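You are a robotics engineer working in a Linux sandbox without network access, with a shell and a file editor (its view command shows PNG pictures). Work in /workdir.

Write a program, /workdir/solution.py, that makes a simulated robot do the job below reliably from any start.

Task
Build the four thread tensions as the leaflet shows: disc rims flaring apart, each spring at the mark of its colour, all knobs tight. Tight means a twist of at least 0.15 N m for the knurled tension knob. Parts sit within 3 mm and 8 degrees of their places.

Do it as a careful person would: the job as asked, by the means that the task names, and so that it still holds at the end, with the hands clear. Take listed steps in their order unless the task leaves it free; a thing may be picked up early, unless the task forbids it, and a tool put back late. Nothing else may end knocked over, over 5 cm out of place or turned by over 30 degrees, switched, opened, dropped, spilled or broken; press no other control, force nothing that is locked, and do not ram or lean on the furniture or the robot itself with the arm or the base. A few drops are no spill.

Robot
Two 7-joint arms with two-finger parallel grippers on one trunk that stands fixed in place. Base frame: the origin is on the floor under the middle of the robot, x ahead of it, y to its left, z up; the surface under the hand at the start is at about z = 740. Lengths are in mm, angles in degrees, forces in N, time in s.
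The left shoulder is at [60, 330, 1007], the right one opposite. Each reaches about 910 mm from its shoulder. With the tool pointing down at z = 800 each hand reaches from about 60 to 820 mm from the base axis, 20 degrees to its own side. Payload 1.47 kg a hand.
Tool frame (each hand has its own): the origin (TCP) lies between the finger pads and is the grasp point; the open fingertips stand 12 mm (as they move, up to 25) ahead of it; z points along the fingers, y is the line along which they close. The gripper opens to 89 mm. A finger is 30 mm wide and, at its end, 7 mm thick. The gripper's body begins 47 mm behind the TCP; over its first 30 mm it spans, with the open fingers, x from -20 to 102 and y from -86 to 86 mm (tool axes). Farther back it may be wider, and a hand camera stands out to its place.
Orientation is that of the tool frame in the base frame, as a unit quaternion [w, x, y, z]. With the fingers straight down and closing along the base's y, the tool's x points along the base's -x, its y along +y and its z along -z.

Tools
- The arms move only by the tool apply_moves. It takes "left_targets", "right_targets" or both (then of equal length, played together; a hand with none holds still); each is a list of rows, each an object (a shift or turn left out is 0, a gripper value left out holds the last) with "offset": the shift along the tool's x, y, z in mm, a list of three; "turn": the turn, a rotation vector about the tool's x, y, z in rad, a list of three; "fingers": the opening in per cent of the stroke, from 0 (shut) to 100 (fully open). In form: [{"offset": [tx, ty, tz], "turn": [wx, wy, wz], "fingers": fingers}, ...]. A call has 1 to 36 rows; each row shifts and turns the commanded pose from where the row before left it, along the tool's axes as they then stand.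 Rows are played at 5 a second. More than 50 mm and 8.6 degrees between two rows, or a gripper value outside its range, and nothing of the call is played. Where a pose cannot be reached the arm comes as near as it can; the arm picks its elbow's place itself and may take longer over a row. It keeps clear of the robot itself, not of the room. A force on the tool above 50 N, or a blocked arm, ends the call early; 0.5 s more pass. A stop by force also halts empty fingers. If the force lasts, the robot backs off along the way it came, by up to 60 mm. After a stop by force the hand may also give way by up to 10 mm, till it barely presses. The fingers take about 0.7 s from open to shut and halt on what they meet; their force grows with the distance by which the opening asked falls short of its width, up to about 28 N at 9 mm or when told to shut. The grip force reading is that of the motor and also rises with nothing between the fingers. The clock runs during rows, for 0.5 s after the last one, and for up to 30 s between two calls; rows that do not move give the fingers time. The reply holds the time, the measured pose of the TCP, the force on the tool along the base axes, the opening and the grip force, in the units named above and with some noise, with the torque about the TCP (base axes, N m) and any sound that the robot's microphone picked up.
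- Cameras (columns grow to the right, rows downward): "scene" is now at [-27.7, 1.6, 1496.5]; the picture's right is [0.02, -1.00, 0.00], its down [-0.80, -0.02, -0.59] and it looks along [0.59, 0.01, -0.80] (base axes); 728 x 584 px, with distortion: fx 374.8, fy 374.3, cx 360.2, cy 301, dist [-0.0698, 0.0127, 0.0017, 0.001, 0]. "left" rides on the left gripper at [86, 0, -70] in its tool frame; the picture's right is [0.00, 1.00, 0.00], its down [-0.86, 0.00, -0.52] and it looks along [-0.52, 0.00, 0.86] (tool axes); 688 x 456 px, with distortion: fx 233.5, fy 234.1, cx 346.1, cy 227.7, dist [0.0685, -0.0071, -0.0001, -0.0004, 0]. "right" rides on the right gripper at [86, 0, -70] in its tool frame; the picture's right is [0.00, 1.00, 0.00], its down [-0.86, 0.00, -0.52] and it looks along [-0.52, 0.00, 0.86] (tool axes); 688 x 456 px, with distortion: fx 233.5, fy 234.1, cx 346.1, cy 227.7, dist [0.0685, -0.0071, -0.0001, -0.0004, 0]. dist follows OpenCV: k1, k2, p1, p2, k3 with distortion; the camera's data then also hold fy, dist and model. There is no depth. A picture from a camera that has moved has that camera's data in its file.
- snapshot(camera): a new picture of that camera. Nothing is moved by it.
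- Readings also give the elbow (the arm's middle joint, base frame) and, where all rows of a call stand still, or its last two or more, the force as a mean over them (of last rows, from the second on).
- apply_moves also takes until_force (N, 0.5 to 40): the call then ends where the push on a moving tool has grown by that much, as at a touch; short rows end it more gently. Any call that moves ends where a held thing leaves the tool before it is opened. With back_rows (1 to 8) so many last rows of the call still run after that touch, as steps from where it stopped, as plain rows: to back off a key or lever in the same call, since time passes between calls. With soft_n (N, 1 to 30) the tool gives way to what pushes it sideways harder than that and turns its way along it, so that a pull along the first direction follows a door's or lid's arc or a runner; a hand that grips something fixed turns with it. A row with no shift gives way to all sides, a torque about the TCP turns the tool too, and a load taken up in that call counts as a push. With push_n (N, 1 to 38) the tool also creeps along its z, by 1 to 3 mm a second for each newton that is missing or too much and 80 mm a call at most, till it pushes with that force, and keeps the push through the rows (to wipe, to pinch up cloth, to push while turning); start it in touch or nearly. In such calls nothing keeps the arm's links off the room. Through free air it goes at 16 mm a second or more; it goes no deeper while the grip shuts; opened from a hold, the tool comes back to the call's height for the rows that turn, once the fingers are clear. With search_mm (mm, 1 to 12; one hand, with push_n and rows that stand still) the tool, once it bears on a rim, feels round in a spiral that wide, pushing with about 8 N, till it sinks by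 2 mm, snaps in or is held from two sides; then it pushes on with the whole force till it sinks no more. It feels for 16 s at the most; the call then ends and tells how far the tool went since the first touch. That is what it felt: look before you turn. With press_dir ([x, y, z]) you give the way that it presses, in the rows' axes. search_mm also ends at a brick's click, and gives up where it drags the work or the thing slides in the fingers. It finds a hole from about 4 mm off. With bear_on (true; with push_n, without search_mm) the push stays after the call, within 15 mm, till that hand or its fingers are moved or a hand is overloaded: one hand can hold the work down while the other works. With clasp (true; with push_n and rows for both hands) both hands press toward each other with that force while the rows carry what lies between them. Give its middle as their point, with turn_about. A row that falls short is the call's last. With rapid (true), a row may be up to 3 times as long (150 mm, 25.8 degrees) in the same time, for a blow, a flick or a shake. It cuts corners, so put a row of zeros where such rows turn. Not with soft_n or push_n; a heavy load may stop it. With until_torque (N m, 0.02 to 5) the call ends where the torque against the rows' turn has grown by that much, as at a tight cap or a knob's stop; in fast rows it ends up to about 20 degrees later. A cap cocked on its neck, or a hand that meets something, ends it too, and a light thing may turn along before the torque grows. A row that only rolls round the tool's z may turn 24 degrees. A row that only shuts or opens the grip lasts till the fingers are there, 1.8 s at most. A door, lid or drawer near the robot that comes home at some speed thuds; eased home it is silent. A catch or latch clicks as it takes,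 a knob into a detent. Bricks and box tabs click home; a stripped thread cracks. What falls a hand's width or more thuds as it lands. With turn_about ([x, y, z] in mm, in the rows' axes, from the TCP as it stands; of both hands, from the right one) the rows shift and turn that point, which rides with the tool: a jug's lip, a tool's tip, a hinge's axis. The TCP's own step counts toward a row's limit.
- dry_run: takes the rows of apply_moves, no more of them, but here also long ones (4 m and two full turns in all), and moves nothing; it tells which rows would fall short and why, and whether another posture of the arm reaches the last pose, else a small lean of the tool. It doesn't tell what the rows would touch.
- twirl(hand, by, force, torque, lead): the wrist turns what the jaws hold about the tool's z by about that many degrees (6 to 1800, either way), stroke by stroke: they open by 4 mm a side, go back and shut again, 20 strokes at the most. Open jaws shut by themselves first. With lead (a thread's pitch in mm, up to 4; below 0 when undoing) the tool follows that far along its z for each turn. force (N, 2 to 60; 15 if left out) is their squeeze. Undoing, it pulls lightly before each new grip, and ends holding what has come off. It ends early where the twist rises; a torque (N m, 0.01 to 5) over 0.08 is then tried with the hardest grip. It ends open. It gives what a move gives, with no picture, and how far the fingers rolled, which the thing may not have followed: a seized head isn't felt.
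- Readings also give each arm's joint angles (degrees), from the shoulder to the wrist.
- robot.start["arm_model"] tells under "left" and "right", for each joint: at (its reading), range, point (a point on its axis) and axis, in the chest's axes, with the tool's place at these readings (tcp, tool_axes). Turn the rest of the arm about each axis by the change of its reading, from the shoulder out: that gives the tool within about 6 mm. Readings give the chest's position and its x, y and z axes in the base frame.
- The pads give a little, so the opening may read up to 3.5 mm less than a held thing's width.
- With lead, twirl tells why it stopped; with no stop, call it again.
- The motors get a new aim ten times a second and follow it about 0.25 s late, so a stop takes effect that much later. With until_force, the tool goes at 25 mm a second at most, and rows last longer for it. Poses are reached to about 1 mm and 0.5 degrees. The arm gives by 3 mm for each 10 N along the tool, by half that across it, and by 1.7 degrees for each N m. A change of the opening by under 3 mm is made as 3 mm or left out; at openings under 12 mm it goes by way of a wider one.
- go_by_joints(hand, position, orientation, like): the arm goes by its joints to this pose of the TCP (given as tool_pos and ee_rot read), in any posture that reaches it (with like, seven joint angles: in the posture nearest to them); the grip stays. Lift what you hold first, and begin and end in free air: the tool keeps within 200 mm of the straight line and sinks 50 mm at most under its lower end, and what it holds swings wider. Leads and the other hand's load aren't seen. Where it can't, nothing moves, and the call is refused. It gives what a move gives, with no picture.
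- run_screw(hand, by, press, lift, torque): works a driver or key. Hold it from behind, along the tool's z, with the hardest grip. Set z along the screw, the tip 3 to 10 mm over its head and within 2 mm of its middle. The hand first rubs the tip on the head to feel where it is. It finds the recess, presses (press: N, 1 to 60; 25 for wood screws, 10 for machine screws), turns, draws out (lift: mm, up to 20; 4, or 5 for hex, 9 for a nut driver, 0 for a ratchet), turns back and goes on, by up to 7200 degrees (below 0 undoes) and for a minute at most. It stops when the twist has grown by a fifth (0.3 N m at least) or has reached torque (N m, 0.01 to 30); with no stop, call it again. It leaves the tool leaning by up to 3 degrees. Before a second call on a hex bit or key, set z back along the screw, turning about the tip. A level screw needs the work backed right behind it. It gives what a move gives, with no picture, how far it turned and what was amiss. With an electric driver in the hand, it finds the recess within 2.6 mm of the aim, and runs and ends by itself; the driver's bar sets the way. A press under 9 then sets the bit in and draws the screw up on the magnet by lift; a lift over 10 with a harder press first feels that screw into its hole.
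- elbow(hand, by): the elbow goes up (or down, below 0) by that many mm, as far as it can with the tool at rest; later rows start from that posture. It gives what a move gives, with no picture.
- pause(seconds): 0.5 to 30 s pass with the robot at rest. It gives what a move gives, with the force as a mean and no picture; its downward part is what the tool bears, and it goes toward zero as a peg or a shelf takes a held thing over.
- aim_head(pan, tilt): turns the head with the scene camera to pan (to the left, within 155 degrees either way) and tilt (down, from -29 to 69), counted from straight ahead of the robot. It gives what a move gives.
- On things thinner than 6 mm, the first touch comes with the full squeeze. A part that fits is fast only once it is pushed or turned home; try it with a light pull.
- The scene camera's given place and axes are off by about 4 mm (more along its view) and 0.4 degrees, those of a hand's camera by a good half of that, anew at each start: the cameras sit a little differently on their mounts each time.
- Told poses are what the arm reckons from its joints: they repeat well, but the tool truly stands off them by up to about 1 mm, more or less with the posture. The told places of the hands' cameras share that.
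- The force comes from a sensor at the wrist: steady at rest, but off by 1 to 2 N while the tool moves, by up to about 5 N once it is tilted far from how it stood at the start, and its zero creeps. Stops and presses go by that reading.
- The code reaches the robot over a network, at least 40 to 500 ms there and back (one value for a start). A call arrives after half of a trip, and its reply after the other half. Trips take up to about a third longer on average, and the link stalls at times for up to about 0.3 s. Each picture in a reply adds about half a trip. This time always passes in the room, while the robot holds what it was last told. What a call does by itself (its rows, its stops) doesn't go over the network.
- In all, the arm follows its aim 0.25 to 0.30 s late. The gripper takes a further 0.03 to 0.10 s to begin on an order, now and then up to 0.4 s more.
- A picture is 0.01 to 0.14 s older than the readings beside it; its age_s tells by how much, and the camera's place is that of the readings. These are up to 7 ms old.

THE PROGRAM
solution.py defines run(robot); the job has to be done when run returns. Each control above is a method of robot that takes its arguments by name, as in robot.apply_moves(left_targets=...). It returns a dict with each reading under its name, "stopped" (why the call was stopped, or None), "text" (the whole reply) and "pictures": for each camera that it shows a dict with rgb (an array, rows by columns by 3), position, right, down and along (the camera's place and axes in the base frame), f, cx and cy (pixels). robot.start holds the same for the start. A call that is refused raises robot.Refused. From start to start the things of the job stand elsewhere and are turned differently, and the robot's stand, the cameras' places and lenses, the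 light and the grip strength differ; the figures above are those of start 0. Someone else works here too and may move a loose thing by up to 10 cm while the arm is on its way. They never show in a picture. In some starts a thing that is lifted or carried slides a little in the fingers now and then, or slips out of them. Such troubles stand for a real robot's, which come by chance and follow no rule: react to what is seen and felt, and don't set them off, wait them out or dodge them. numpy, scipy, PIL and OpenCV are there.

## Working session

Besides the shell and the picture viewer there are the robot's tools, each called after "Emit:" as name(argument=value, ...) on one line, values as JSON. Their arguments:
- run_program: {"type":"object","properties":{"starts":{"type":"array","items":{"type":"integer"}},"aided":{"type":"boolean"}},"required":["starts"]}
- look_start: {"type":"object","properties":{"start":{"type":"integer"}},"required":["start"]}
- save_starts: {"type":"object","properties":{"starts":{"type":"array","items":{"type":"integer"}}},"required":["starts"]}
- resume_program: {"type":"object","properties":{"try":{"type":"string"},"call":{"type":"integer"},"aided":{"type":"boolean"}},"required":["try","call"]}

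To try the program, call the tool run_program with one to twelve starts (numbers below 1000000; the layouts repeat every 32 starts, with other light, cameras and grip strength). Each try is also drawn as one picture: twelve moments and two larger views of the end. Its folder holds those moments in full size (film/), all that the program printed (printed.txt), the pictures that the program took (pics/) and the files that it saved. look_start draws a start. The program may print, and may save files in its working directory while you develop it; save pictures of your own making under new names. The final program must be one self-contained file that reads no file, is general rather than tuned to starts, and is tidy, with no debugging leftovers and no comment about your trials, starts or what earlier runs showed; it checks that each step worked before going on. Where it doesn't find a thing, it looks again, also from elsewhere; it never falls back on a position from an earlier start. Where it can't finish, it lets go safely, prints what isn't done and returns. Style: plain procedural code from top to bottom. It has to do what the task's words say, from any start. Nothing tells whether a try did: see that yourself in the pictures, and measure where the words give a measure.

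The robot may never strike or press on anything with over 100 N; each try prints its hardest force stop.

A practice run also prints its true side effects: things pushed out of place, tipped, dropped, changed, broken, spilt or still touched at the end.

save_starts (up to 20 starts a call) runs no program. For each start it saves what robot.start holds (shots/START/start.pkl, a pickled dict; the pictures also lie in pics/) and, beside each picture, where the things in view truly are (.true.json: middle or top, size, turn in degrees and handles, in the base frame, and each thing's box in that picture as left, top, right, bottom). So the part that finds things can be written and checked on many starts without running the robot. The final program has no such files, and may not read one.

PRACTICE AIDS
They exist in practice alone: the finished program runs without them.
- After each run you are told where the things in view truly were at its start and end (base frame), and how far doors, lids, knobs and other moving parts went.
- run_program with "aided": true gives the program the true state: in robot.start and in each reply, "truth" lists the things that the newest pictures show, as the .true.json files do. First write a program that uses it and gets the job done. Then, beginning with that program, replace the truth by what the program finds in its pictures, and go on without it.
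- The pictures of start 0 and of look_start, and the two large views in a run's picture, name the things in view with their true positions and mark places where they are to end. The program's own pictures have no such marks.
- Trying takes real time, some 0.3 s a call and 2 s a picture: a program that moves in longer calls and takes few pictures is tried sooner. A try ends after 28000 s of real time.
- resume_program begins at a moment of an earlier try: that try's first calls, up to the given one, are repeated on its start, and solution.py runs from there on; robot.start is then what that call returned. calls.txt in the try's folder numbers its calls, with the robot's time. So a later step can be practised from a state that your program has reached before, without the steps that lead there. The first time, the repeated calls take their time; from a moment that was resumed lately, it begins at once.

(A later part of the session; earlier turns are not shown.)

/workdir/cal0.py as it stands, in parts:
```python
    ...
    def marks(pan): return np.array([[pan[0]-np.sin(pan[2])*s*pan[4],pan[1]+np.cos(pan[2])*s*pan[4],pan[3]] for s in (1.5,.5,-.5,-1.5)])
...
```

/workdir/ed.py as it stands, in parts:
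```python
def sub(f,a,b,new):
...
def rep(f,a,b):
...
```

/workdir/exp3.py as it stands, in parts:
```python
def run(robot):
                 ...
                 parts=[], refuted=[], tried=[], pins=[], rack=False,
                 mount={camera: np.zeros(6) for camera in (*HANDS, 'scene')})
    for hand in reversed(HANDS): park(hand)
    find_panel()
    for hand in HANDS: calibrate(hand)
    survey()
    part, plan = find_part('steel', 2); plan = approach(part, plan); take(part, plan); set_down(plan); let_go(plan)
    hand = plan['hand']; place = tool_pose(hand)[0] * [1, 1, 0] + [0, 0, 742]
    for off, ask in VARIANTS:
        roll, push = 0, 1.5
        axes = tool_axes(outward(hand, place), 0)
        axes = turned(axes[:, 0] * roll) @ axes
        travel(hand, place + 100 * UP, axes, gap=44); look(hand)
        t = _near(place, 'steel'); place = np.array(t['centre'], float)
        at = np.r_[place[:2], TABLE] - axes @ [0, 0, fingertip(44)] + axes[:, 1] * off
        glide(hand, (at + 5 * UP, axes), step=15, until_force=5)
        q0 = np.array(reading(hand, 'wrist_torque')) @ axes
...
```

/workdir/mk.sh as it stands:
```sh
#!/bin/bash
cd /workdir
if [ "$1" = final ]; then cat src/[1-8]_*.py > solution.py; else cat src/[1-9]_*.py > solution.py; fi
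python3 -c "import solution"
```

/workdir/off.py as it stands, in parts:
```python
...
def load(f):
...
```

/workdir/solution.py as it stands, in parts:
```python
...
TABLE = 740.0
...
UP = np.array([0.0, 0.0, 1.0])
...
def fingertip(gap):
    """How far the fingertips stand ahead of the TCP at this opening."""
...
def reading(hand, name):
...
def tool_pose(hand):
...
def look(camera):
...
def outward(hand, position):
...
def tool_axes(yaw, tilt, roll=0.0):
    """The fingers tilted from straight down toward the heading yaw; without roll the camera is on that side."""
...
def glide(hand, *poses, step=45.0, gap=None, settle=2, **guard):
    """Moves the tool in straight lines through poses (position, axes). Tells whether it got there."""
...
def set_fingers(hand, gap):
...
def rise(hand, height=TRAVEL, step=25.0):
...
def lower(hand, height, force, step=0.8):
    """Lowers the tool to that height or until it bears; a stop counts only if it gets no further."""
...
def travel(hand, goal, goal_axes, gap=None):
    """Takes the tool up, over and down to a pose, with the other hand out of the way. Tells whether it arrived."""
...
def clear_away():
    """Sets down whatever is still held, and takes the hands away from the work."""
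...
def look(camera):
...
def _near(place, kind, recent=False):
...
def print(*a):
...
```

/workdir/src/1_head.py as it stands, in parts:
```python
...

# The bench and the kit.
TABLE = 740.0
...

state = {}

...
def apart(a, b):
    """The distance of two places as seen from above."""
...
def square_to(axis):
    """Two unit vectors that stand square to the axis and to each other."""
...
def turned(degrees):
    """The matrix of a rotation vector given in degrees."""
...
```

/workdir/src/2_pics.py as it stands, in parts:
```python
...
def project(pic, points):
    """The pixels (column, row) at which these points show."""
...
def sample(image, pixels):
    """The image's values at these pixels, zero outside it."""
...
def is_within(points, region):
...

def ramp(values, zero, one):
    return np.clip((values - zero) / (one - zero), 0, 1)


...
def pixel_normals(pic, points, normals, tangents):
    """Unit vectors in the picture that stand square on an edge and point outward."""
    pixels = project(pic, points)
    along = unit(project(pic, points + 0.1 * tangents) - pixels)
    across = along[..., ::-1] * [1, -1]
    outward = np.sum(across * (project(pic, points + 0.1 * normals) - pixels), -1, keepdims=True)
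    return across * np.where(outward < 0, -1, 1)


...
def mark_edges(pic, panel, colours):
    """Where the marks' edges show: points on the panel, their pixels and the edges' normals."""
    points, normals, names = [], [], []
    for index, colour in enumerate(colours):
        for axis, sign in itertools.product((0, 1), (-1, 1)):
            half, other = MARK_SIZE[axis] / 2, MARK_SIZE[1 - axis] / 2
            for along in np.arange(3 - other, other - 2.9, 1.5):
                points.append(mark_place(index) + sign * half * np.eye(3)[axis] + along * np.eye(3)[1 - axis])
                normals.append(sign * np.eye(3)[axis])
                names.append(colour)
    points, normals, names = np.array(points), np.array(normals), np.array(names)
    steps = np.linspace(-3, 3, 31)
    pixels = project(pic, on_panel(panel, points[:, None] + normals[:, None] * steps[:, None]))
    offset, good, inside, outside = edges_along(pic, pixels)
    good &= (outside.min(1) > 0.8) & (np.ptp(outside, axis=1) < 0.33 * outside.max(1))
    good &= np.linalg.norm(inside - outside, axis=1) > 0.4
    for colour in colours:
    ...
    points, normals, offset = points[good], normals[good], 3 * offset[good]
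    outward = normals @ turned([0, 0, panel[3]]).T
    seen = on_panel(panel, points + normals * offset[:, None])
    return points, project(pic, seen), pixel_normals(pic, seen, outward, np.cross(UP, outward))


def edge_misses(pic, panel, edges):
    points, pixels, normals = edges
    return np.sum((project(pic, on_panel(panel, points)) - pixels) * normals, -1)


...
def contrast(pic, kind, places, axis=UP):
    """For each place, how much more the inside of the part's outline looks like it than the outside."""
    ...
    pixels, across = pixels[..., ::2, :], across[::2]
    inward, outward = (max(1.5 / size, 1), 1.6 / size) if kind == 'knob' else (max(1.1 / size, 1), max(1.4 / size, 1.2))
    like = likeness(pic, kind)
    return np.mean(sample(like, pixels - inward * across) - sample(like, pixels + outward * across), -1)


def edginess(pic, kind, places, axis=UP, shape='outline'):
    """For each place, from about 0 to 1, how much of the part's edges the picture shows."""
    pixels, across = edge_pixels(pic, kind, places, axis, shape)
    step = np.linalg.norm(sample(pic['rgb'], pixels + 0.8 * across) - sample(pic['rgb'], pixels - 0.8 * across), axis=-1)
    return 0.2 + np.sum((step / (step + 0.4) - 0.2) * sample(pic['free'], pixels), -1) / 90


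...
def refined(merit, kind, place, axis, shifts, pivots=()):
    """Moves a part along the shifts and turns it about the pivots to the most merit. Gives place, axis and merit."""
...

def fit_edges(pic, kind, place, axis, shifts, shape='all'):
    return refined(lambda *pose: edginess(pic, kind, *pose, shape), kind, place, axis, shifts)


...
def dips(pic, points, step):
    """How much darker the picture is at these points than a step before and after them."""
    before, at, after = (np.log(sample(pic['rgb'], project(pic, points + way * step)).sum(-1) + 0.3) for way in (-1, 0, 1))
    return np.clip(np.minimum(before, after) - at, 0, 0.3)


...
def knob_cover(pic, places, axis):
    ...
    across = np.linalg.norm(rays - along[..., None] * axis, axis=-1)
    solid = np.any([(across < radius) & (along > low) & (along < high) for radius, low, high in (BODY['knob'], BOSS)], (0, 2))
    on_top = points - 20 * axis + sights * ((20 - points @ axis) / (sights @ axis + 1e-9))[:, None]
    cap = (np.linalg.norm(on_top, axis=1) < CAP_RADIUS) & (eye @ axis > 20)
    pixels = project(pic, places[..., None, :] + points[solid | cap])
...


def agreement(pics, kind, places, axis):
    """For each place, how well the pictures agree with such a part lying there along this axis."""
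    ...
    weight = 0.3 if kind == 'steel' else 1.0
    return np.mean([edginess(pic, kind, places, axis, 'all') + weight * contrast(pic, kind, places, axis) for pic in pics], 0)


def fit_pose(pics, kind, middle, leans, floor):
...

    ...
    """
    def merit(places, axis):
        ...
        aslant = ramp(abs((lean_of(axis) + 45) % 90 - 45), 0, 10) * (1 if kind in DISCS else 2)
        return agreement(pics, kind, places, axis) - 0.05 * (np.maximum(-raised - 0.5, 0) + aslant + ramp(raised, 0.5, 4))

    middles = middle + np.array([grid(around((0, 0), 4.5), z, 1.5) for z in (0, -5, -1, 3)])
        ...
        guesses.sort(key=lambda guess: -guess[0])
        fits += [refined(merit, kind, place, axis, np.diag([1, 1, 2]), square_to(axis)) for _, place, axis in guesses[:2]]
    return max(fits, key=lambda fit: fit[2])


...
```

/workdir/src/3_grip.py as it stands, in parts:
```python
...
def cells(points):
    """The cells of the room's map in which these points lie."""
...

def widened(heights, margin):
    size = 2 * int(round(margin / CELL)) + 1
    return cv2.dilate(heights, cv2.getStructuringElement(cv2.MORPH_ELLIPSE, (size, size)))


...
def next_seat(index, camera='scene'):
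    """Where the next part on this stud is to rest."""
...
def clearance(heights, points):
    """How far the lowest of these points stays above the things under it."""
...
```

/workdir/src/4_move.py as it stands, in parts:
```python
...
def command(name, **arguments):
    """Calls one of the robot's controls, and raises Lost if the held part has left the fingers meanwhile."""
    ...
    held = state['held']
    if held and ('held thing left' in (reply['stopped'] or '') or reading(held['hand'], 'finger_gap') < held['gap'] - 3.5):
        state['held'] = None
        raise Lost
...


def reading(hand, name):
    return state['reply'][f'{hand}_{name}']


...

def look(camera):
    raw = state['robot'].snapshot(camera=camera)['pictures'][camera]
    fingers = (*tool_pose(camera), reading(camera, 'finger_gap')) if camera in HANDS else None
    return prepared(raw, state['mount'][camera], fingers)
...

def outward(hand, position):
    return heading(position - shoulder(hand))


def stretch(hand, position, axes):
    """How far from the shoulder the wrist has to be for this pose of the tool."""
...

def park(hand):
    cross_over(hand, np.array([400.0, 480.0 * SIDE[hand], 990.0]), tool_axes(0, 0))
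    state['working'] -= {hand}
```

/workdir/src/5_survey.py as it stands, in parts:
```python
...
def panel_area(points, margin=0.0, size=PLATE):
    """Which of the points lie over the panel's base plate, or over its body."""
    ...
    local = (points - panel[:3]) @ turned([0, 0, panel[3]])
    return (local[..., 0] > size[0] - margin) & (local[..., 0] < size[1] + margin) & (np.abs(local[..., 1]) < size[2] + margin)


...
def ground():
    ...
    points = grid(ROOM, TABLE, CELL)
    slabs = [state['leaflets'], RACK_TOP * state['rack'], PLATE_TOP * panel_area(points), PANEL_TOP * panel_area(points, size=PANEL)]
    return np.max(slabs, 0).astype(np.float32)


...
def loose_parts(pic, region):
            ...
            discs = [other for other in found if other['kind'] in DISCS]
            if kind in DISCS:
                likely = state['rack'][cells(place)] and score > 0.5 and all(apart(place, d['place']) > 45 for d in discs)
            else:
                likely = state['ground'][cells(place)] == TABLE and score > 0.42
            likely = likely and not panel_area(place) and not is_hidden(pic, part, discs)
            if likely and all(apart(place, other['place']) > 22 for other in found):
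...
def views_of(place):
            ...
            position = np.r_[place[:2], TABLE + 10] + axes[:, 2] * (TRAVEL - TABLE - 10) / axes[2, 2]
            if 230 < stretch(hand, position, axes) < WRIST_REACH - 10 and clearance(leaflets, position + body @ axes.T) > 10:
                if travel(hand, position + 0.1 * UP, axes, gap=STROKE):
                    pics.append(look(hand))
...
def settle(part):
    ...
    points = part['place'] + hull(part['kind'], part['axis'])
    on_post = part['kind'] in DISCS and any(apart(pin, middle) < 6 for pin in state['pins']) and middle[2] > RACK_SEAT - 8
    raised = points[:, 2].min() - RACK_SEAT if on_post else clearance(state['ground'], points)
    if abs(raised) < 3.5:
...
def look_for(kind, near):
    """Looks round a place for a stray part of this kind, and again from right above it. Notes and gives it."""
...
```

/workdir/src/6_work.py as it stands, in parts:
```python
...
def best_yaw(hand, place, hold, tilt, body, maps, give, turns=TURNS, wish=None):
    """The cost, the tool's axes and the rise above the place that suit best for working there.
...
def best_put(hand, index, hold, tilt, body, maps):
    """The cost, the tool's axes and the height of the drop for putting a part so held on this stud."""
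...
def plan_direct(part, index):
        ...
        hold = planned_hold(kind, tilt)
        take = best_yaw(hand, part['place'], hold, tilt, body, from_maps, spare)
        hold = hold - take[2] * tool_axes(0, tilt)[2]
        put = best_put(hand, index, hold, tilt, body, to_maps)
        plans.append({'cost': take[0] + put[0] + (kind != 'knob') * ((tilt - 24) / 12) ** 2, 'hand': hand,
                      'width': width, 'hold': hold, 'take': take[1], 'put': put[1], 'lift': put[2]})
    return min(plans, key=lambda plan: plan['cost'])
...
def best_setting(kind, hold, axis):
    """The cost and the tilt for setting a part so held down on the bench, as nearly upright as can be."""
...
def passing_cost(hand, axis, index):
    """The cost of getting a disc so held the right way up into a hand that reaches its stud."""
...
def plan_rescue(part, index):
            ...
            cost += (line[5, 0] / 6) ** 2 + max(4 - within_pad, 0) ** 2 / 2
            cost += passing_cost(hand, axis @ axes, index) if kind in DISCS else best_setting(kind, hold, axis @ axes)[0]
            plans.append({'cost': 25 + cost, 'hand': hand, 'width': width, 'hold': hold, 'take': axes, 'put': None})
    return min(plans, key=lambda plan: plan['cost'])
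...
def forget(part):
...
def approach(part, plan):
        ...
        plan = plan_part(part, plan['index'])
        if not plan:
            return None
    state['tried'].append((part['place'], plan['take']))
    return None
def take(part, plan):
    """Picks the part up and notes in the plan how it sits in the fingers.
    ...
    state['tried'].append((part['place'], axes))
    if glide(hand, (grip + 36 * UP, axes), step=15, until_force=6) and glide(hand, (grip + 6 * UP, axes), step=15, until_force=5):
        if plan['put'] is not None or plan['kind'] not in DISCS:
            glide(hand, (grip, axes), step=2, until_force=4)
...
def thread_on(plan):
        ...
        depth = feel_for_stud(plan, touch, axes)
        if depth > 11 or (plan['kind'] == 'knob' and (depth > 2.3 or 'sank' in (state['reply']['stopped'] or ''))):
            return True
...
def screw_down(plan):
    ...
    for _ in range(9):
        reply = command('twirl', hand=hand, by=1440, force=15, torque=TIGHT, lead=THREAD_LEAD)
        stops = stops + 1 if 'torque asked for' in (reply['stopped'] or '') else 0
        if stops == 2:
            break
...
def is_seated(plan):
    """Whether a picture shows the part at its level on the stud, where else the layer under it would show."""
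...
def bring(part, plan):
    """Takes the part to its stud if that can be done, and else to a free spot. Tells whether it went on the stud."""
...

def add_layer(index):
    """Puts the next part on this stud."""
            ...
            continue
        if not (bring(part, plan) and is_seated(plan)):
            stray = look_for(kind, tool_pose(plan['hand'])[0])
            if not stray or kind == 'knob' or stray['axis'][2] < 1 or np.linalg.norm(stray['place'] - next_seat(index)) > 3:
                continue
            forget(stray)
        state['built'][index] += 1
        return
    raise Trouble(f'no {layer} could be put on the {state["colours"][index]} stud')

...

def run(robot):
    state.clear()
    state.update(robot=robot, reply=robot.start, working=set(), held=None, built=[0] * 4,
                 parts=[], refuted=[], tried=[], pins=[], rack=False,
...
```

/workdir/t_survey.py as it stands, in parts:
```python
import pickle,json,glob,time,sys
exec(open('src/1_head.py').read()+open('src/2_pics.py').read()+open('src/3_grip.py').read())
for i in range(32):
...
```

Emit:
run_program(starts=[4], aided=true)

```text
start 4: the program ran to its end; ended at 722 s after 376 calls; force stops 0; side effects: none; picture: runs/024_start4/film.png
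truly, at the start (base frame, mm): spacer bush middle [721.0, 419.0, 748.0], turned -168.0 degrees; steel tension disc middle [673.0, 164.0, 778.0], turned -94.0 degrees; brass tension disc middle [737.0, 160.0, 778.0], turned -94.0 degrees; tension spring middle [667.0, 268.0, 752.0], turned -164.0 degrees; spacer bush middle [458.0, 37.0, 748.0], turned -165.0 degrees; steel tension disc middle [669.0, 100.0, 778.0], turned -94.0 degrees; brass tension disc middle [733.0, 96.0, 778.0], turned -94.0 degrees; tension spring middle [622.0, 260.0, 752.0], turned -20.0 degrees; spacer bush middle [330.0, 241.0, 748.0], turned 10.0 degrees; steel tension disc middle [665.0, 36.0, 778.0], turned -94.0 degrees; brass tension disc middle [729.0, 32.0, 778.0], turned -94.0 degrees; tension spring middle [739.0, 306.0, 752.0], turned -108.0 degrees; spacer bush middle [379.0, 159.0, 748.0], turned -91.0 degrees; steel tension disc middle [661.0, -28.0, 778.0], turned -94.0 degrees; brass tension disc middle [725.0, -32.0, 778.0], turned -94.0 degrees; tension spring middle [590.0, 307.0, 752.0], turned 36.0 degrees
truly, at the end (base frame, mm): spacer bush middle [721.0, 419.0, 748.0], turned -168.0 degrees; steel tension disc middle [673.0, 164.0, 778.0], turned -94.0 degrees; brass tension disc middle [737.0, 160.0, 778.0], turned -94.0 degrees; tension spring middle [667.0, 268.0, 752.0], turned -164.0 degrees; spacer bush middle [458.0, 37.0, 748.0], turned -165.0 degrees; steel tension disc middle [384.0, 10.0, 742.0], turned -78.0 degrees; brass tension disc middle [733.0, 96.0, 778.0], turned -94.0 degrees; tension spring middle [622.0, 260.0, 752.0], turned -20.0 degrees; spacer bush middle [330.0, 241.0, 748.0], turned 10.0 degrees; steel tension disc middle [665.0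, 36.0, 778.0], turned -94.0 degrees; brass tension disc middle [729.0, 32.0, 778.0], turned -94.0 degrees; tension spring middle [739.0, 306.0, 752.0], turned -108.0 degrees; spacer bush middle [379.0, 159.0, 748.0], turned -91.0 degrees; steel tension disc middle [661.0, -28.0, 778.0], turned -94.0 degrees; brass tension disc middle [725.0, -32.0, 778.0], turned -94.0 degrees; tension spring middle [590.0, 307.0, 752.0], turned 36.0 degrees
V 0 [25] 0.1 z 742.0 touch 0.2 f 4.4 5.3 gap 22.3 24.9
V 0 [31] 0.0 z 742.0 touch 0.3 f 2.5 4.2 gap 32.8 30.7
V 0 [32.3] 0.1 z 742.0 touch 0.1 f 2.7 3.8 gap 33.1 31.9
V 0 [33] 0.0 z 742.0 touch 0.4 f 2.5 4.1 gap 33.6 33.1
V 0 [33.5] 0.0 z 742.0 touch 0.4 f 2.5 4.6 gap 33.9 33.1
V 0 [36.2, 33] 0.1 z 742.0 touch 0.3 f 2.5 6.6 gap 31.6 33.1
V 0 [34.3, 25] 0.0 z 742.0 touch 0.2 f 2.6 9.5 gap 25.5 24.9
V 1 [25] 0.0 z 742.0 touch 0.2 f 2.8 11.1 gap 28.4 26.1
V 1 [31] 0.0 z 742.0 touch -0.0 f 2.2 1.4 gap 32.8 31.3
V 1 [32.3] 0.0 z 742.0 touch 0.2 f 1.9 5.2 gap 33.1 32.5
V 1 [33] 0.0 z 742.0 touch 0.3 f 2.9 4.4 gap 33.9 33.6
V 1 [33.5] 0.0 z 742.0 touch 0.2 f 2.8 5.0 gap 34.5 33.6
V 1 [36.2, 33] 0.1 z 742.0 touch 0.1 f 2.6 6.5 gap 34.5 33.6
V 1 [34.3, 25] 0.1 z 742.0 touch 0.2 f 2.6 12.0 gap 20.0 26.1
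V -1 [25] 0.0 z 742.0 touch 0.2 f 2.2 11.9 gap 26.7 24.9
V -1 [31] 0.1 z 742.0 touch 0.4 f 2.5 4.3 gap 33.1 30.7
V -1 [32.3] 0.1 z 742.0 touch 0.1 f 2.4 5.2 gap 33.1 31.9
V -1 [33] 0.1 z 742.0 touch -0.0 f 2.6 4.7 gap 34.8 33.9
V -1 [33.5] 0.0 z 742.0 touch 0.1 f 2.5 4.4 gap 34.8 33.9
V -1 [36.2, 33] 0.1 z 742.0 touch 0.3 f 2.6 3.7 gap 29.6 33.1
V -1 [34.3, 25] 0.0 z 742.0 touch 0.2 f 2.8 -0.2 gap 24.4 24.4
```

```bash
cd /workdir && python3 - <<'E'
s=open('exp3.py').read()
i=s.index("    for off, ask in VARIANTS")
s=s[:i]+'''    out = []
    for turn, ahead in VARIANTS:
        travel(hand, place + 100 * UP, tool_axes(outward(hand, place), 0), gap=44); look(hand)
        t = _near(place, 'steel'); place = np.array(t['centre'], float)
        own = [v for k, v in t.items() if 'turn' in k or 'yaw' in k][0]
        yaw = own + turn + 90 * round((outward(hand, place) - own - 22) / 90)
        axes = tool_axes(yaw, 0)
        at = np.r_[place[:2], TABLE] - axes @ [ahead, 0, fingertip(44)]
        glide(hand, (at + 25 * UP, axes), (at + 5 * UP, axes), step=15, until_force=5)
        lower(hand, at[2] - 5, 2, step=0.4)
        p, R = tool_pose(hand)
        glide(hand, (p - 1.5 * UP, axes), step=1)
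        set_fingers(hand, 25)
        g1 = reading(hand, 'finger_gap')
        glide(hand, (p + 12 * UP, axes), step=3)
        g2 = reading(hand, 'finger_gap')
        out.append(f"{turn},{ahead}:{g1}" + '*' * (g2 > 32))
        if g2 > 32: glide(hand, (p + 1.5 * UP, axes), step=3)
        set_fingers(hand, 44); rise(hand, 800)
    _b.print(hand, *out)
    clear_away()
VARIANTS = [(t, 0) for t in range(0, 46, 3)] + [(t, a) for a in (-11, -6, 6, 11) for t in (0, 7, 15, 22)]
'''
open('exp3.py','w').write(s)
E
./mk.sh; cat exp3.py >> solution.py; python3 -c "import solution"; python3 -c "
import pickle,glob
d=pickle.load(open(sorted(glob.glob('runs/024_start4/*.pkl'))[-1],'rb')); print([t for t in d['truth'] if 'steel' in t['name']][0])"
```

```text
{'name': 'steel tension disc', 'centre': [673.0, 164.0, 778.0], 'size': [34.0, 34.0, 4.0], 'yaw': -94.0, 'tilt': 0, 'foot_top_z': [776.0, 780.0]}
```

Emit:
run_program(starts=[4], aided=true)

```text
start 4: the program crashed; ended at 757 s after 376 calls; force stops 0; side effects: none; picture: runs/025_start4/film.png
truly, at the start (base frame, mm): spacer bush middle [721.0, 419.0, 748.0], turned -168.0 degrees; steel tension disc middle [673.0, 164.0, 778.0], turned -94.0 degrees; brass tension disc middle [737.0, 160.0, 778.0], turned -94.0 degrees; tension spring middle [667.0, 268.0, 752.0], turned -164.0 degrees; spacer bush middle [458.0, 37.0, 748.0], turned -165.0 degrees; steel tension disc middle [669.0, 100.0, 778.0], turned -94.0 degrees; brass tension disc middle [733.0, 96.0, 778.0], turned -94.0 degrees; tension spring middle [622.0, 260.0, 752.0], turned -20.0 degrees; spacer bush middle [330.0, 241.0, 748.0], turned 10.0 degrees; steel tension disc middle [665.0, 36.0, 778.0], turned -94.0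 degrees; brass tension disc middle [729.0, 32.0, 778.0], turned -94.0 degrees; tension spring middle [739.0, 306.0, 752.0], turned -108.0 degrees; spacer bush middle [379.0, 159.0, 748.0], turned -91.0 degrees; steel tension disc middle [661.0, -28.0, 778.0], turned -94.0 degrees; brass tension disc middle [725.0, -32.0, 778.0], turned -94.0 degrees; tension spring middle [590.0, 307.0, 752.0], turned 36.0 degrees
truly, at the end (base frame, mm): spacer bush middle [721.0, 419.0, 748.0], turned -168.0 degrees; steel tension disc middle [673.0, 164.0, 778.0], turned -94.0 degrees; brass tension disc middle [737.0, 160.0, 778.0], turned -94.0 degrees; tension spring middle [667.0, 268.0, 752.0], turned -164.0 degrees; spacer bush middle [458.0, 37.0, 748.0], turned -165.0 degrees; steel tension disc middle [280.0, -46.0, 742.0], turned -96.0 degrees; brass tension disc middle [733.0, 96.0, 778.0], turned -94.0 degrees; tension spring middle [622.0, 260.0, 752.0], turned -20.0 degrees; spacer bush middle [330.0, 241.0, 748.0], turned 10.0 degrees; steel tension disc middle [665.0, 36.0, 778.0], turned -94.0 degrees; brass tension disc middle [729.0, 32.0, 778.0], turned -94.0 degrees; tension spring middle [739.0, 306.0, 752.0], turned -108.0 degrees; spacer bush middle [379.0, 159.0, 748.0], turned -91.0 degrees; steel tension disc middle [661.0, -28.0, 778.0], turned -94.0 degrees; brass tension disc middle [725.0, -32.0, 778.0], turned -94.0 degrees; tension spring middle [590.0, 307.0, 752.0], turned 36.0 degrees
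Traceback (most recent call last):
  File "solution.py", line 1701, in run
    t = _near(place, 'steel'); place = np.array(t['centre'], float)
                                                ~^^^^^^^^^^
TypeError: 'NoneType' object is not subscriptable
```

```bash
cd /workdir && ls runs/025_start4 | grep -v "^p0" ; sed -n '100,112p' runs/025_start4/calls.txt | cut -c1-200; python3 - <<'E'
import pickle,glob
for f in sorted(glob.glob('runs/025_start4/p*_run_*.pkl')):
    d=pickle.load(open(f,'rb')); t=[t for t in d['truth'] if 'steel' in t['name'] and t['centre'][2]<760]
    print(d['camera'][0], t and (t[0]['centre'][:2],t[0]['yaw']), end=' ')
E
```

```text
calls.txt
film
film.png
log.txt
pics
printed.txt
solution.py
100 177.8 s apply_moves
101 178.0 s snapshot
102 182.4 s apply_moves
103 186.1 s apply_moves
104 187.5 s apply_moves
105 189.1 s apply_moves
106 190.5 s apply_moves
107 191.9 s apply_moves
108 193.2 s apply_moves
109 194.8 s apply_moves
110 196.8 s apply_moves
111 198.9 s apply_moves
112 202.0 s apply_moves
r ([380.0, -1.0], -77.0) r ([380.0, -2.0], -77.0) r ([378.0, -3.0], -77.0) r ([377.0, -3.0], -81.0) r ([377.0, -3.0], -82.0) r ([375.0, -4.0], -81.0) r ([374.0, -3.0], -81.0) r ([373.0, -3.0], -80.0) r ([372.0, -4.0], -79.0) r ([371.0, -5.0], -80.0) r ([370.0, -6.0], -80.0) r ([375.0, -9.0], -83.0) r ([374.0, -8.0], -84.0) r ([374.0, -6.0], -85.0) r ([374.0, -7.0], -84.0) r ([373.0, -9.0], -84.0) r ([372.0, -9.0], -84.0) r ([371.0, -9.0], -83.0) r ([370.0, -10.0], -87.0) r ([370.0, -10.0], -86.0) r ([369.0, -10.0], -85.0) r ([368.0, -11.0], -85.0) r ([367.0, -12.0], -89.0) r ([280.0, -46.0], -96.0) 
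```

```bash
cd /workdir && python3 - <<'E'
import re,glob,numpy as np
for f in sorted(glob.glob('runs/01[35]_*/log.txt')+glob.glob('runs/020_*/log.txt')):
    e=None
    for l in open(f):
        m=re.search(r'choose (\w+) \d \(\[(.*?)\]',l)
        if m: e=np.array(eval(m[2])); k=m[1]; t=l.split()[0]
        m=re.search(r'close (\S+) (True|False) \[(.*?)\]',l)
        if m and e is not None:
            d=np.linalg.norm(np.array(eval(m[3]))-e)
            if d>12 or (m[2]=='False' and e[1]<330): print(f[5:-8],t,k,m[2],e[:2],round(d),end=' | ')
            e=None
E
./mk.sh final; awk 'length>120{print FILENAME": "FNR": "length}' src/[1-8]*.py; python3 - <<'E'
import ast,re
s=open('/workdir/solution.py').read(); t=ast.parse(s)
names=[n.name for n in t.body if isinstance(n,(ast.FunctionDef,ast.ClassDef))]+[x.id for n in t.body if isinstance(n,ast.Assign) for x in n.targets]
print('unused',[n for n in names if len(re.findall(r'\b'+n+r'\b',s))<2])
print('nodoc',[n.name for n in t.body if isinstance(n,ast.FunctionDef) and not ast.get_docstring(n)])
for f in t.body:
    if isinstance(f,ast.FunctionDef):
        st={n.id for n in ast.walk(f) if isinstance(n,ast.Name) and isinstance(n.ctx,ast.Store)}|{a.arg for a in f.args.args}
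        ld={n.id for n in ast.walk(f) if isinstance(n,ast.Name) and isinstance(n.ctx,ast.Load)}
        if st-ld-{'_'}: print(f.name,st-ld-{'_'})
        if st&set(names): print('shadow',f.name,st&set(names))
print(len(s.split('\n')), [m.start() for m in re.finditer(r'\n\n\n\n',s)], re.findall(r'[^\n]\n\n?(?:def |# ---)[^\n]{0,30}',s))
E
```

```text
013_start11 [1385] knob True [ 515. -332.] 90 | 013_start2 [236] yellow False [644.5 306. ] 0 | 013_start2 [573] bush True [337.9  14.2] 62 | 013_start3 [182] yellow False [689.  301.5] 0 | 013_start3 [194] yellow False [628.5 301. ] 0 | 013_start3 [201] yellow False [568.5 301. ] 0 | 013_start5 [179] yellow True [630.5 101.5] 94 | 013_start6 [228] yellow False [519. 250.] 0 | 015_start14 [335] yellow False [518.5 252.5] 0 | 015_start14 [354] yellow False [639.5 252.5] 0 | 015_start14 [371] yellow False [579.5 252.5] 0 | 015_start15 [595] bush False [825.  264.5] 0 | 015_start15 [992] red True [697.  199.5] 98 | 015_start16 [660] bush True [672.4 156.4] 70 | 015_start22 [563] bush True [744.  128.5] 62 | 015_start24 [177] brass False [769.   54.5] 0 | 015_start24 [186] brass False [768.5  -8.5] 0 | 015_start24 [430] bush False [480.5  41.5] 0 | 015_start25 [1487] knob False [ 733.2 -197.6] 0 | 020_start14 [354] yellow False [518.5 251.5] 0 | 020_start14 [374] yellow False [640. 252.] 0 | 020_start14 [392] yellow False [579.5 252. ] 0 | 020_start24 [377] knob False [ 391. -135.] 0 | 020_start29 [236] yellow False [520.5 253.5] 0 | src/2_pics.py: 299: 121
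src/2_pics.py: 398: 123
src/2_pics.py: 424: 126
src/2_pics.py: 437: 126
src/2_pics.py: 448: 122
src/2_pics.py: 461: 122
src/4_move.py: 8: 123
src/5_survey.py: 8: 127
src/5_survey.py: 54: 133
src/5_survey.py: 78: 122
src/5_survey.py: 161: 125
src/5_survey.py: 199: 122
src/6_work.py: 124: 121
src/6_work.py: 213: 130
src/6_work.py: 476: 124
unused []
nodoc ['other_hand', 'heading', 'unit', 'pixel_size', 'around', 'is_within', 'ramp', 'mark_place', 'stud_top', 'edge_misses', 'fit_edges', 'widened', 'reading', 'tool_pose', 'look', 'shoulder', 'outward', 'set_fingers', 'rise', 'is_at', 'park', 'is_same', 'forget', 'run']
shadow pixel_normals {'outward'}
shadow mark_edges {'outward'}
shadow contrast {'outward'}
shadow plan_direct {'take'}
1594 [46754, 50495] ['s\n\ndef remounted(pic, mount):', 'l\n\ndef on_panel(panel, points):', 's\n\ndef edge_model(kind, place, eye, a', 'w\n\ndef ring_kernel(low, high, step, w', '}\n# ---------------------------------', 'm\n\ndef fingertip(gap):', 'g\n\ndef command(name, **arguments):', '}\n\n# ---------------------------------', 'd\n\ndef panel_area(points, margin=0.0,', 't\n\ndef views_of(place):', 'p\n\ndef opening(width):', 't\n\ndef is_genuine(pic, kind, place):', 't\n\ndef set_down(plan):', 'd\n\ndef upright_axes(plan):', 'b\n\ndef find_part(kind, index):']
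```

```bash
cd /workdir && python3 - <<'E'
exec(open('ed.py').read())
sub('1_head.py','# The bench and the kit.','state = {}','''# The bench, the rack and the panel. PLATE and PANEL give front, back and half width from the row of marks.
TABLE = 740.0
RACK_TOP = TABLE + 10
RACK_SEAT = TABLE + 36
PLATE_TOP = TABLE + 6
PANEL_TOP = TABLE + 18
STUD_TOP = PANEL_TOP + 60
STUD_PITCH = 62.0
STUD_BEHIND_MARK = 30.0
PLATE = (-16.0, 76.0, 144.0)
PANEL = (-8.0, 58.0, 124.0)
MARK_SIZE = (12.0, 32.0)
HUES = {'yellow': 44.0, 'green': 130.0, 'red': 2.0, 'blue': 223.0}

# The regions that are searched and mapped (x from, x to, y from, y to), and the map's cell.
BENCH = (230.0, 980.0, -500.0, 520.0)
ROOM = (100.0, 1120.0, -660.0, 680.0)
CELL = 2.0

# The parts. SIZE gives width and height; BODY, BORE and the knob's BOSS give radius, lower end and upper end.
LAYERS = ('bush', 'steel', 'brass', 'spring', 'knob')
DISCS = ('steel', 'brass')
SIZE = {'bush': (20.0, 16.0), 'steel': (34.0, 4.0), 'brass': (34.0, 4.0),
        'spring': (15.0, 24.0), 'knob': (27.4, 20.0)}
BODY = {'bush': (10.0, 0.3, 15.7), 'steel': (17.0, 0.0, 1.3), 'brass': (17.0, 2.7, 4.0),
        'spring': (7.5, 0.8, 23.2), 'knob': (13.5, 6.0, 19.5)}
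BORE = {'bush': (4.75, 0.5, 15.5), 'steel': (4.8, 0.2, 3.8), 'brass': (4.8, 0.2, 3.8), 'spring': (5.4, 1.0, 23.0)}
BOSS = (9.0, 0.0, 6.0)
CAP_RADIUS = 10.5
THREAD_LEAD = 1.25
TIGHT = 0.22

# The side to which each disc is hollow when it is built in, and the radii of the two lines on that side.
HOLLOW_SIDE = {'steel': -1, 'brass': 1}
GROOVES = (9.75, 14.4)

# The lean in degrees from which a part that is set down still falls upright.
RIGHTS_ITSELF = {'bush': 40, 'steel': 60, 'brass': 60, 'spring': 18, 'knob': 28}

# How well a picture has to agree with a part that is expected, and with one that is searched for.
STANDS = {'bush': 0.8, 'steel': 0.5, 'brass': 0.7, 'spring': 0.9, 'knob': 0.9}
SURE = {'bush': 1.1, 'steel': 0.53, 'brass': 0.8, 'spring': 1.0, 'knob': 0.85}

# Where a part shows on its stud (radii and height), and how much of that has to look like it.
SEATED = {'bush': ([8], 16, 0.55), 'steel': ([8.5], 3, 0.55), 'brass': (np.arange(12, 17.1, 0.5), 3.5, 0.25),
          'spring': ([6, 7], 16, 0.5)}

# The robot.
HANDS = ('left', 'right')
SIDE = {'left': 1.0, 'right': -1.0}
STROKE = 88.8
SQUEEZE = 9.0
WRIST_BACK = 247.0
WRIST_REACH = 628.0

# The height of the hand on its way, and the x within which it keeps clear of the leaflets.
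TRAVEL = TABLE + 150
FRONT = 620.0

# The headings and tilts of the hand that are considered, and the shifts with which a stud is felt for.
TURNS = range(-105, 106, 15)
PUT_TILTS = (-10, 44)
STUD_SHIFTS = ((0, 0), (0, 0), (1.2, 0), (-1.2, 0), (0, 1.2), (0, -1.2), (2.4, 0), (-2.4, 0),
               (1.5, 1.5), (1.5, -1.5), (-1.5, 1.5), (-1.5, -1.5), (3.6, 0), (-3.6, 0))

UP = np.array([0.0, 0.0, 1.0])

# The robot, its last reply and all that has been learnt about the bench in this run.
''')
# shadows
rep('2_pics.py',"""    outward = np.sum(across * (project(pic, points + 0.1 * normals) - pixels), -1, keepdims=True)
    return across * np.where(outward < 0, -1, 1)""","""    sense = np.sum(across * (project(pic, points + 0.1 * normals) - pixels), -1, keepdims=True)
    return across * np.where(sense < 0, -1, 1)""")
rep('2_pics.py',"    outward = normals @ turned([0, 0, panel[3]]).T\n","    facing = normals @ turned([0, 0, panel[3]]).T\n")
rep('2_pics.py',"pixel_normals(pic, seen, outward, np.cross(UP, outward))","pixel_normals(pic, seen, facing, np.cross(UP, facing))")
rep('2_pics.py',"    inward, outward = (max(1.5 / size, 1), 1.6 / size) if","    inner, outer = (max(1.5 / size, 1), 1.6 / size) if")
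rep('2_pics.py',"pixels - inward * across) - sample(like, pixels + outward * across)","pixels - inner * across) - sample(like, pixels + outer * across)")
rep('6_work.py',"""        take = best_yaw(hand, part['place'], hold, tilt, body, from_maps, spare)
        hold = hold - take[2] * tool_axes(0, tilt)[2]
        put = best_put(hand, index, hold, tilt, body, to_maps)
        plans.append({'cost': take[0] + put[0] + (kind != 'knob') * ((tilt - 24) / 12) ** 2, 'hand': hand,
                      'width': width, 'hold': hold, 'take': take[1], 'put': put[1], 'lift': put[2]})""","""        take_cost, take_axes, higher = best_yaw(hand, part['place'], hold, tilt, body, from_maps, spare)
        hold = hold - higher * tool_axes(0, tilt)[2]
        put_cost, put_axes, lift = best_put(hand, index, hold, tilt, body, to_maps)
        plans.append({'cost': take_cost + put_cost + (kind != 'knob') * ((tilt - 24) / 12) ** 2, 'hand': hand,
                      'width': width, 'hold': hold, 'take': take_axes, 'put': put_axes, 'lift': lift})""")
# long lines
rep('2_pics.py',"""    step = np.linalg.norm(sample(pic['rgb'], pixels + 0.8 * across) - sample(pic['rgb'], pixels - 0.8 * across), axis=-1)
""","""    outside, inside = (sample(pic['rgb'], pixels + way * across) for way in (0.8, -0.8))
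    step = np.linalg.norm(outside - inside, axis=-1)
""")
rep('2_pics.py',"""    before, at, after = (np.log(sample(pic['rgb'], project(pic, points + way * step)).sum(-1) + 0.3) for way in (-1, 0, 1))
""","""    before, at, after = (np.log(sample(pic['rgb'], project(pic, points + way * step)).sum(-1) + 0.3)
                         for way in (-1, 0, 1))
""")
rep('2_pics.py',"""    solid = np.any([(across < radius) & (along > low) & (along < high) for radius, low, high in (BODY['knob'], BOSS)], (0, 2))
""","""    solid = np.any([(across < radius) & (along > low) & (along < high)
                    for radius, low, high in (BODY['knob'], BOSS)], (0, 2))
""")
rep('2_pics.py',"""    return np.mean([edginess(pic, kind, places, axis, 'all') + weight * contrast(pic, kind, places, axis) for pic in pics], 0)
""","""    return np.mean([edginess(pic, kind, places, axis, 'all') + weight * contrast(pic, kind, places, axis)
                    for pic in pics], 0)
""")
rep('2_pics.py',"""        return agreement(pics, kind, places, axis) - 0.05 * (np.maximum(-raised - 0.5, 0) + aslant + ramp(raised, 0.5, 4))
""","""        unlikely = np.maximum(-raised - 0.5, 0) + aslant + ramp(raised, 0.5, 4)
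        return agreement(pics, kind, places, axis) - 0.05 * unlikely
""")
rep('2_pics.py',"""        fits += [refined(merit, kind, place, axis, np.diag([1, 1, 2]), square_to(axis)) for _, place, axis in guesses[:2]]
""","""        fits += [refined(merit, kind, place, axis, np.diag([1, 1, 2]), square_to(axis))
                 for _, place, axis in guesses[:2]]
""")
rep('4_move.py',"""    if held and ('held thing left' in (reply['stopped'] or '') or reading(held['hand'], 'finger_gap') < held['gap'] - 3.5):
""","""    if held and (stopped_by('held thing left') or reading(held['hand'], 'finger_gap') < held['gap'] - 3.5):
""")
rep('4_move.py',"def reading(hand, name):",'''def stopped_by(words):
    """Whether these words are in the reason for which the last call was stopped."""
    return words in (state['reply']['stopped'] or '')


def reading(hand, name):''')
rep('6_work.py',"(depth > 2.3 or 'sank' in (state['reply']['stopped'] or ''))","(depth > 2.3 or stopped_by('sank'))")
rep('6_work.py',"""        reply = command('twirl', hand=hand, by=1440, force=15, torque=TIGHT, lead=THREAD_LEAD)
        stops = stops + 1 if 'torque asked for' in (reply['stopped'] or '') else 0
""","""        command('twirl', hand=hand, by=1440, force=15, torque=TIGHT, lead=THREAD_LEAD)
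        stops = stops + 1 if stopped_by('torque asked for') else 0
""")
rep('5_survey.py',"""    return (local[..., 0] > size[0] - margin) & (local[..., 0] < size[1] + margin) & (np.abs(local[..., 1]) < size[2] + margin)
""","""    return is_within(local, (size[0] - margin, size[1] + margin, -size[2] - margin, size[2] + margin))
""")
rep('5_survey.py',"""    slabs = [state['leaflets'], RACK_TOP * state['rack'], PLATE_TOP * panel_area(points), PANEL_TOP * panel_area(points, size=PANEL)]
""","""    slabs = [state['leaflets'], RACK_TOP * state['rack'],
             PLATE_TOP * panel_area(points), PANEL_TOP * panel_area(points, size=PANEL)]
""")
rep('5_survey.py',"""                likely = state['rack'][cells(place)] and score > 0.5 and all(apart(place, d['place']) > 45 for d in discs)
""","""                alone = all(apart(place, disc['place']) > 45 for disc in discs)
                likely = state['rack'][cells(place)] and score > 0.5 and alone
""")
rep('5_survey.py',"""            if 230 < stretch(hand, position, axes) < WRIST_REACH - 10 and clearance(leaflets, position + body @ axes.T) > 10:
""","""            within_reach = 230 < stretch(hand, position, axes) < WRIST_REACH - 10
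            if within_reach and clearance(leaflets, position + body @ axes.T) > 10:
""")
rep('5_survey.py',"""    on_post = part['kind'] in DISCS and any(apart(pin, middle) < 6 for pin in state['pins']) and middle[2] > RACK_SEAT - 8
""","""    over_pin = any(apart(pin, middle) < 6 for pin in state['pins'])
    on_post = part['kind'] in DISCS and over_pin and middle[2] > RACK_SEAT - 8
""")
rep('6_work.py',"""            cost += passing_cost(hand, axis @ axes, index) if kind in DISCS else best_setting(kind, hold, axis @ axes)[0]
""","""            if kind in DISCS:
                cost += passing_cost(hand, axis @ axes, index)
            else:
                cost += best_setting(kind, hold, axis @ axes)[0]
""")
rep('6_work.py',"""    if glide(hand, (grip + 36 * UP, axes), step=15, until_force=6) and glide(hand, (grip + 6 * UP, axes), step=15, until_force=5):
""","""    if (glide(hand, (grip + 36 * UP, axes), step=15, until_force=6)
            and glide(hand, (grip + 6 * UP, axes), step=15, until_force=5)):
""")
rep('6_work.py',"""        if not (bring(part, plan) and is_seated(plan)):
            stray = look_for(kind, tool_pose(plan['hand'])[0])
            if not stray or kind == 'knob' or stray['axis'][2] < 1 or np.linalg.norm(stray['place'] - next_seat(index)) > 3:
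                continue
            forget(stray)
        state['built'][index] += 1
        return
""","""        if (bring(part, plan) and is_seated(plan)) or turns_up_in_place(plan):
            state['built'][index] += 1
            return
""")
rep('6_work.py',"""        if not plan:
            continue
        if (bring(part, plan) and is_seated(plan)) or turns_up_in_place(plan):""","""        if plan and ((bring(part, plan) and is_seated(plan)) or turns_up_in_place(plan)):""")
rep('6_work.py',"def add_layer(index):",'''def turns_up_in_place(plan):
    """Looks round the hand for a part that has not been seen on its stud. Tells whether it is there after all."""
    stray = look_for(plan['kind'], tool_pose(plan['hand'])[0])
    if not stray or plan['kind'] == 'knob' or stray['axis'][2] < 1:
        return False
    in_place = np.linalg.norm(stray['place'] - next_seat(plan['index'])) < 3
    if in_place:
        forget(stray)
    return in_place


def add_layer(index):''')
rep('6_work.py',"def run(robot):\n",'def run(robot):\n    """Builds the first tension whole and then the other three layer by layer, as the leaflet shows."""\n')
rep('4_move.py',"def look(camera):\n",'def look(camera):\n    """A new picture from this camera, ready for measuring."""\n')
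rep('4_move.py',"def outward(hand, position):\n",'def outward(hand, position):\n    """The heading from the hand\'s shoulder to this position."""\n')
rep('4_move.py',"def park(hand):\n",'def park(hand):\n    """Takes the hand to its own side, out of the way of the other and of the head\'s view."""\n')
rep('2_pics.py',"def ramp(values, zero, one):\n",'def ramp(values, zero, one):\n    """Goes evenly from 0 to 1 between two values."""\n')
rep('2_pics.py',"def edge_misses(pic, panel, edges):\n",'def edge_misses(pic, panel, edges):\n    """By how many pixels the marks\' edges, with the panel at this place, miss those that were seen."""\n')
rep('2_pics.py',"def fit_edges(pic, kind, place, axis, shifts, shape='all'):\n",'def fit_edges(pic, kind, place, axis, shifts, shape=\'all\'):\n    """Moves a part along the shifts to where the picture shows most of its edges."""\n')
rep('3_grip.py',"def widened(heights, margin):\n",'def widened(heights, margin):\n    """The height map with everything on it grown sideways by this margin."""\n')
import re,glob
for f in sorted(glob.glob('src/[1-8]_*.py')):
    s=open(f).read().strip('\n')+'\n'; s=re.sub(r'\n{4,}','\n\n\n',s)
    open(f,'w').write(s if f.startswith('src/1') else '\n\n'+s)
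E
./mk.sh final; awk 'length>120{print FILENAME": "FNR": "length}' solution.py; grep -n -i "trial\|start \|run [0-9]\|debug\|truth\|pickle\|open(" solution.py; wc -l solution.py; sed -n '/^def bring/,$p' solution.py
```

```text
353:    start = np.r_[np.zeros(6), panel, np.zeros(3 * len(pairs))]
838:def in_the_open(position):
861:        glide(hand, (in_the_open(position), axes))
862:        if not swing(hand, in_the_open(goal), goal_axes):
863:            glide(hand, (np.r_[in_the_open(goal)[:2], goal[2]], goal_axes))
1640 solution.py
def bring(part, plan):
    """Takes the part to its stud if that can be done, and else to a free spot. Tells whether it went on the stud."""
    threaded = False
    try:
        take(part, plan)
        if plan['put'] is None and plan['kind'] in DISCS:
            right_disc(plan)
        threaded = plan['put'] is not None and thread_on(plan)
        if not threaded:
            set_down(plan)
        elif plan['kind'] == 'knob':
            screw_down(plan)
        else:
            slide_down(plan)
    except Lost:
        print(f'The {layer_of(plan["kind"])} part is not in the fingers; looking for it.')
    let_go(plan)
    return threaded


def turns_up_in_place(plan):
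    """Looks round the hand for a part that has not been seen on its stud. Tells whether it is there after all."""
    stray = look_for(plan['kind'], tool_pose(plan['hand'])[0])
    if not stray or plan['kind'] == 'knob' or stray['axis'][2] < 1:
        return False
    in_place = np.linalg.norm(stray['place'] - next_seat(plan['index'])) < 3
    if in_place:
        forget(stray)
    return in_place


def add_layer(index):
    """Puts the next part on this stud."""
    layer = LAYERS[state['built'][index]]
    kind = state['colours'][index] if layer == 'spring' else layer
    state['tried'] = []
    for _ in range(20):
        part, plan = find_part(kind, index)
        plan = approach(part, plan)
        if plan and ((bring(part, plan) and is_seated(plan)) or turns_up_in_place(plan)):
            state['built'][index] += 1
            return
    raise Trouble(f'no {layer} could be put on the {state["colours"][index]} stud')


def clear_away():
    """Sets down whatever is still held, and takes the hands away from the work."""
    plan = state['held']
    if plan:
        with contextlib.suppress(Lost, Trouble, state['robot'].Refused):
            set_down(plan)
        let_go(plan)
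    for hand in list(state['working']):
        park(hand)


def run(robot):
    """Builds the first tension whole and then the other three layer by layer, as the leaflet shows."""
    state.clear()
    state.update(robot=robot, reply=robot.start, working=set(), held=None, built=[0] * 4,
                 parts=[], refuted=[], tried=[], pins=[], rack=False,
                 mount={camera: np.zeros(6) for camera in (*HANDS, 'scene')})
    try:
        for hand in reversed(HANDS):
            park(hand)
        find_panel()
        for hand in HANDS:
            calibrate(hand)
        survey()
        for index in [0] * len(LAYERS) + [1, 2, 3] * len(LAYERS):
            add_layer(index)
        print('All four tensions are built.')
    except (Trouble, robot.Refused) as trouble:
        print(f'Not finished: {trouble}.')
        for index, built in enumerate(state['built']):
            if built < len(LAYERS):
                print(f'Stud {index + 1} from the left still lacks: {", ".join(LAYERS[built:])}.')
    with contextlib.suppress(robot.Refused):
        clear_away()
```

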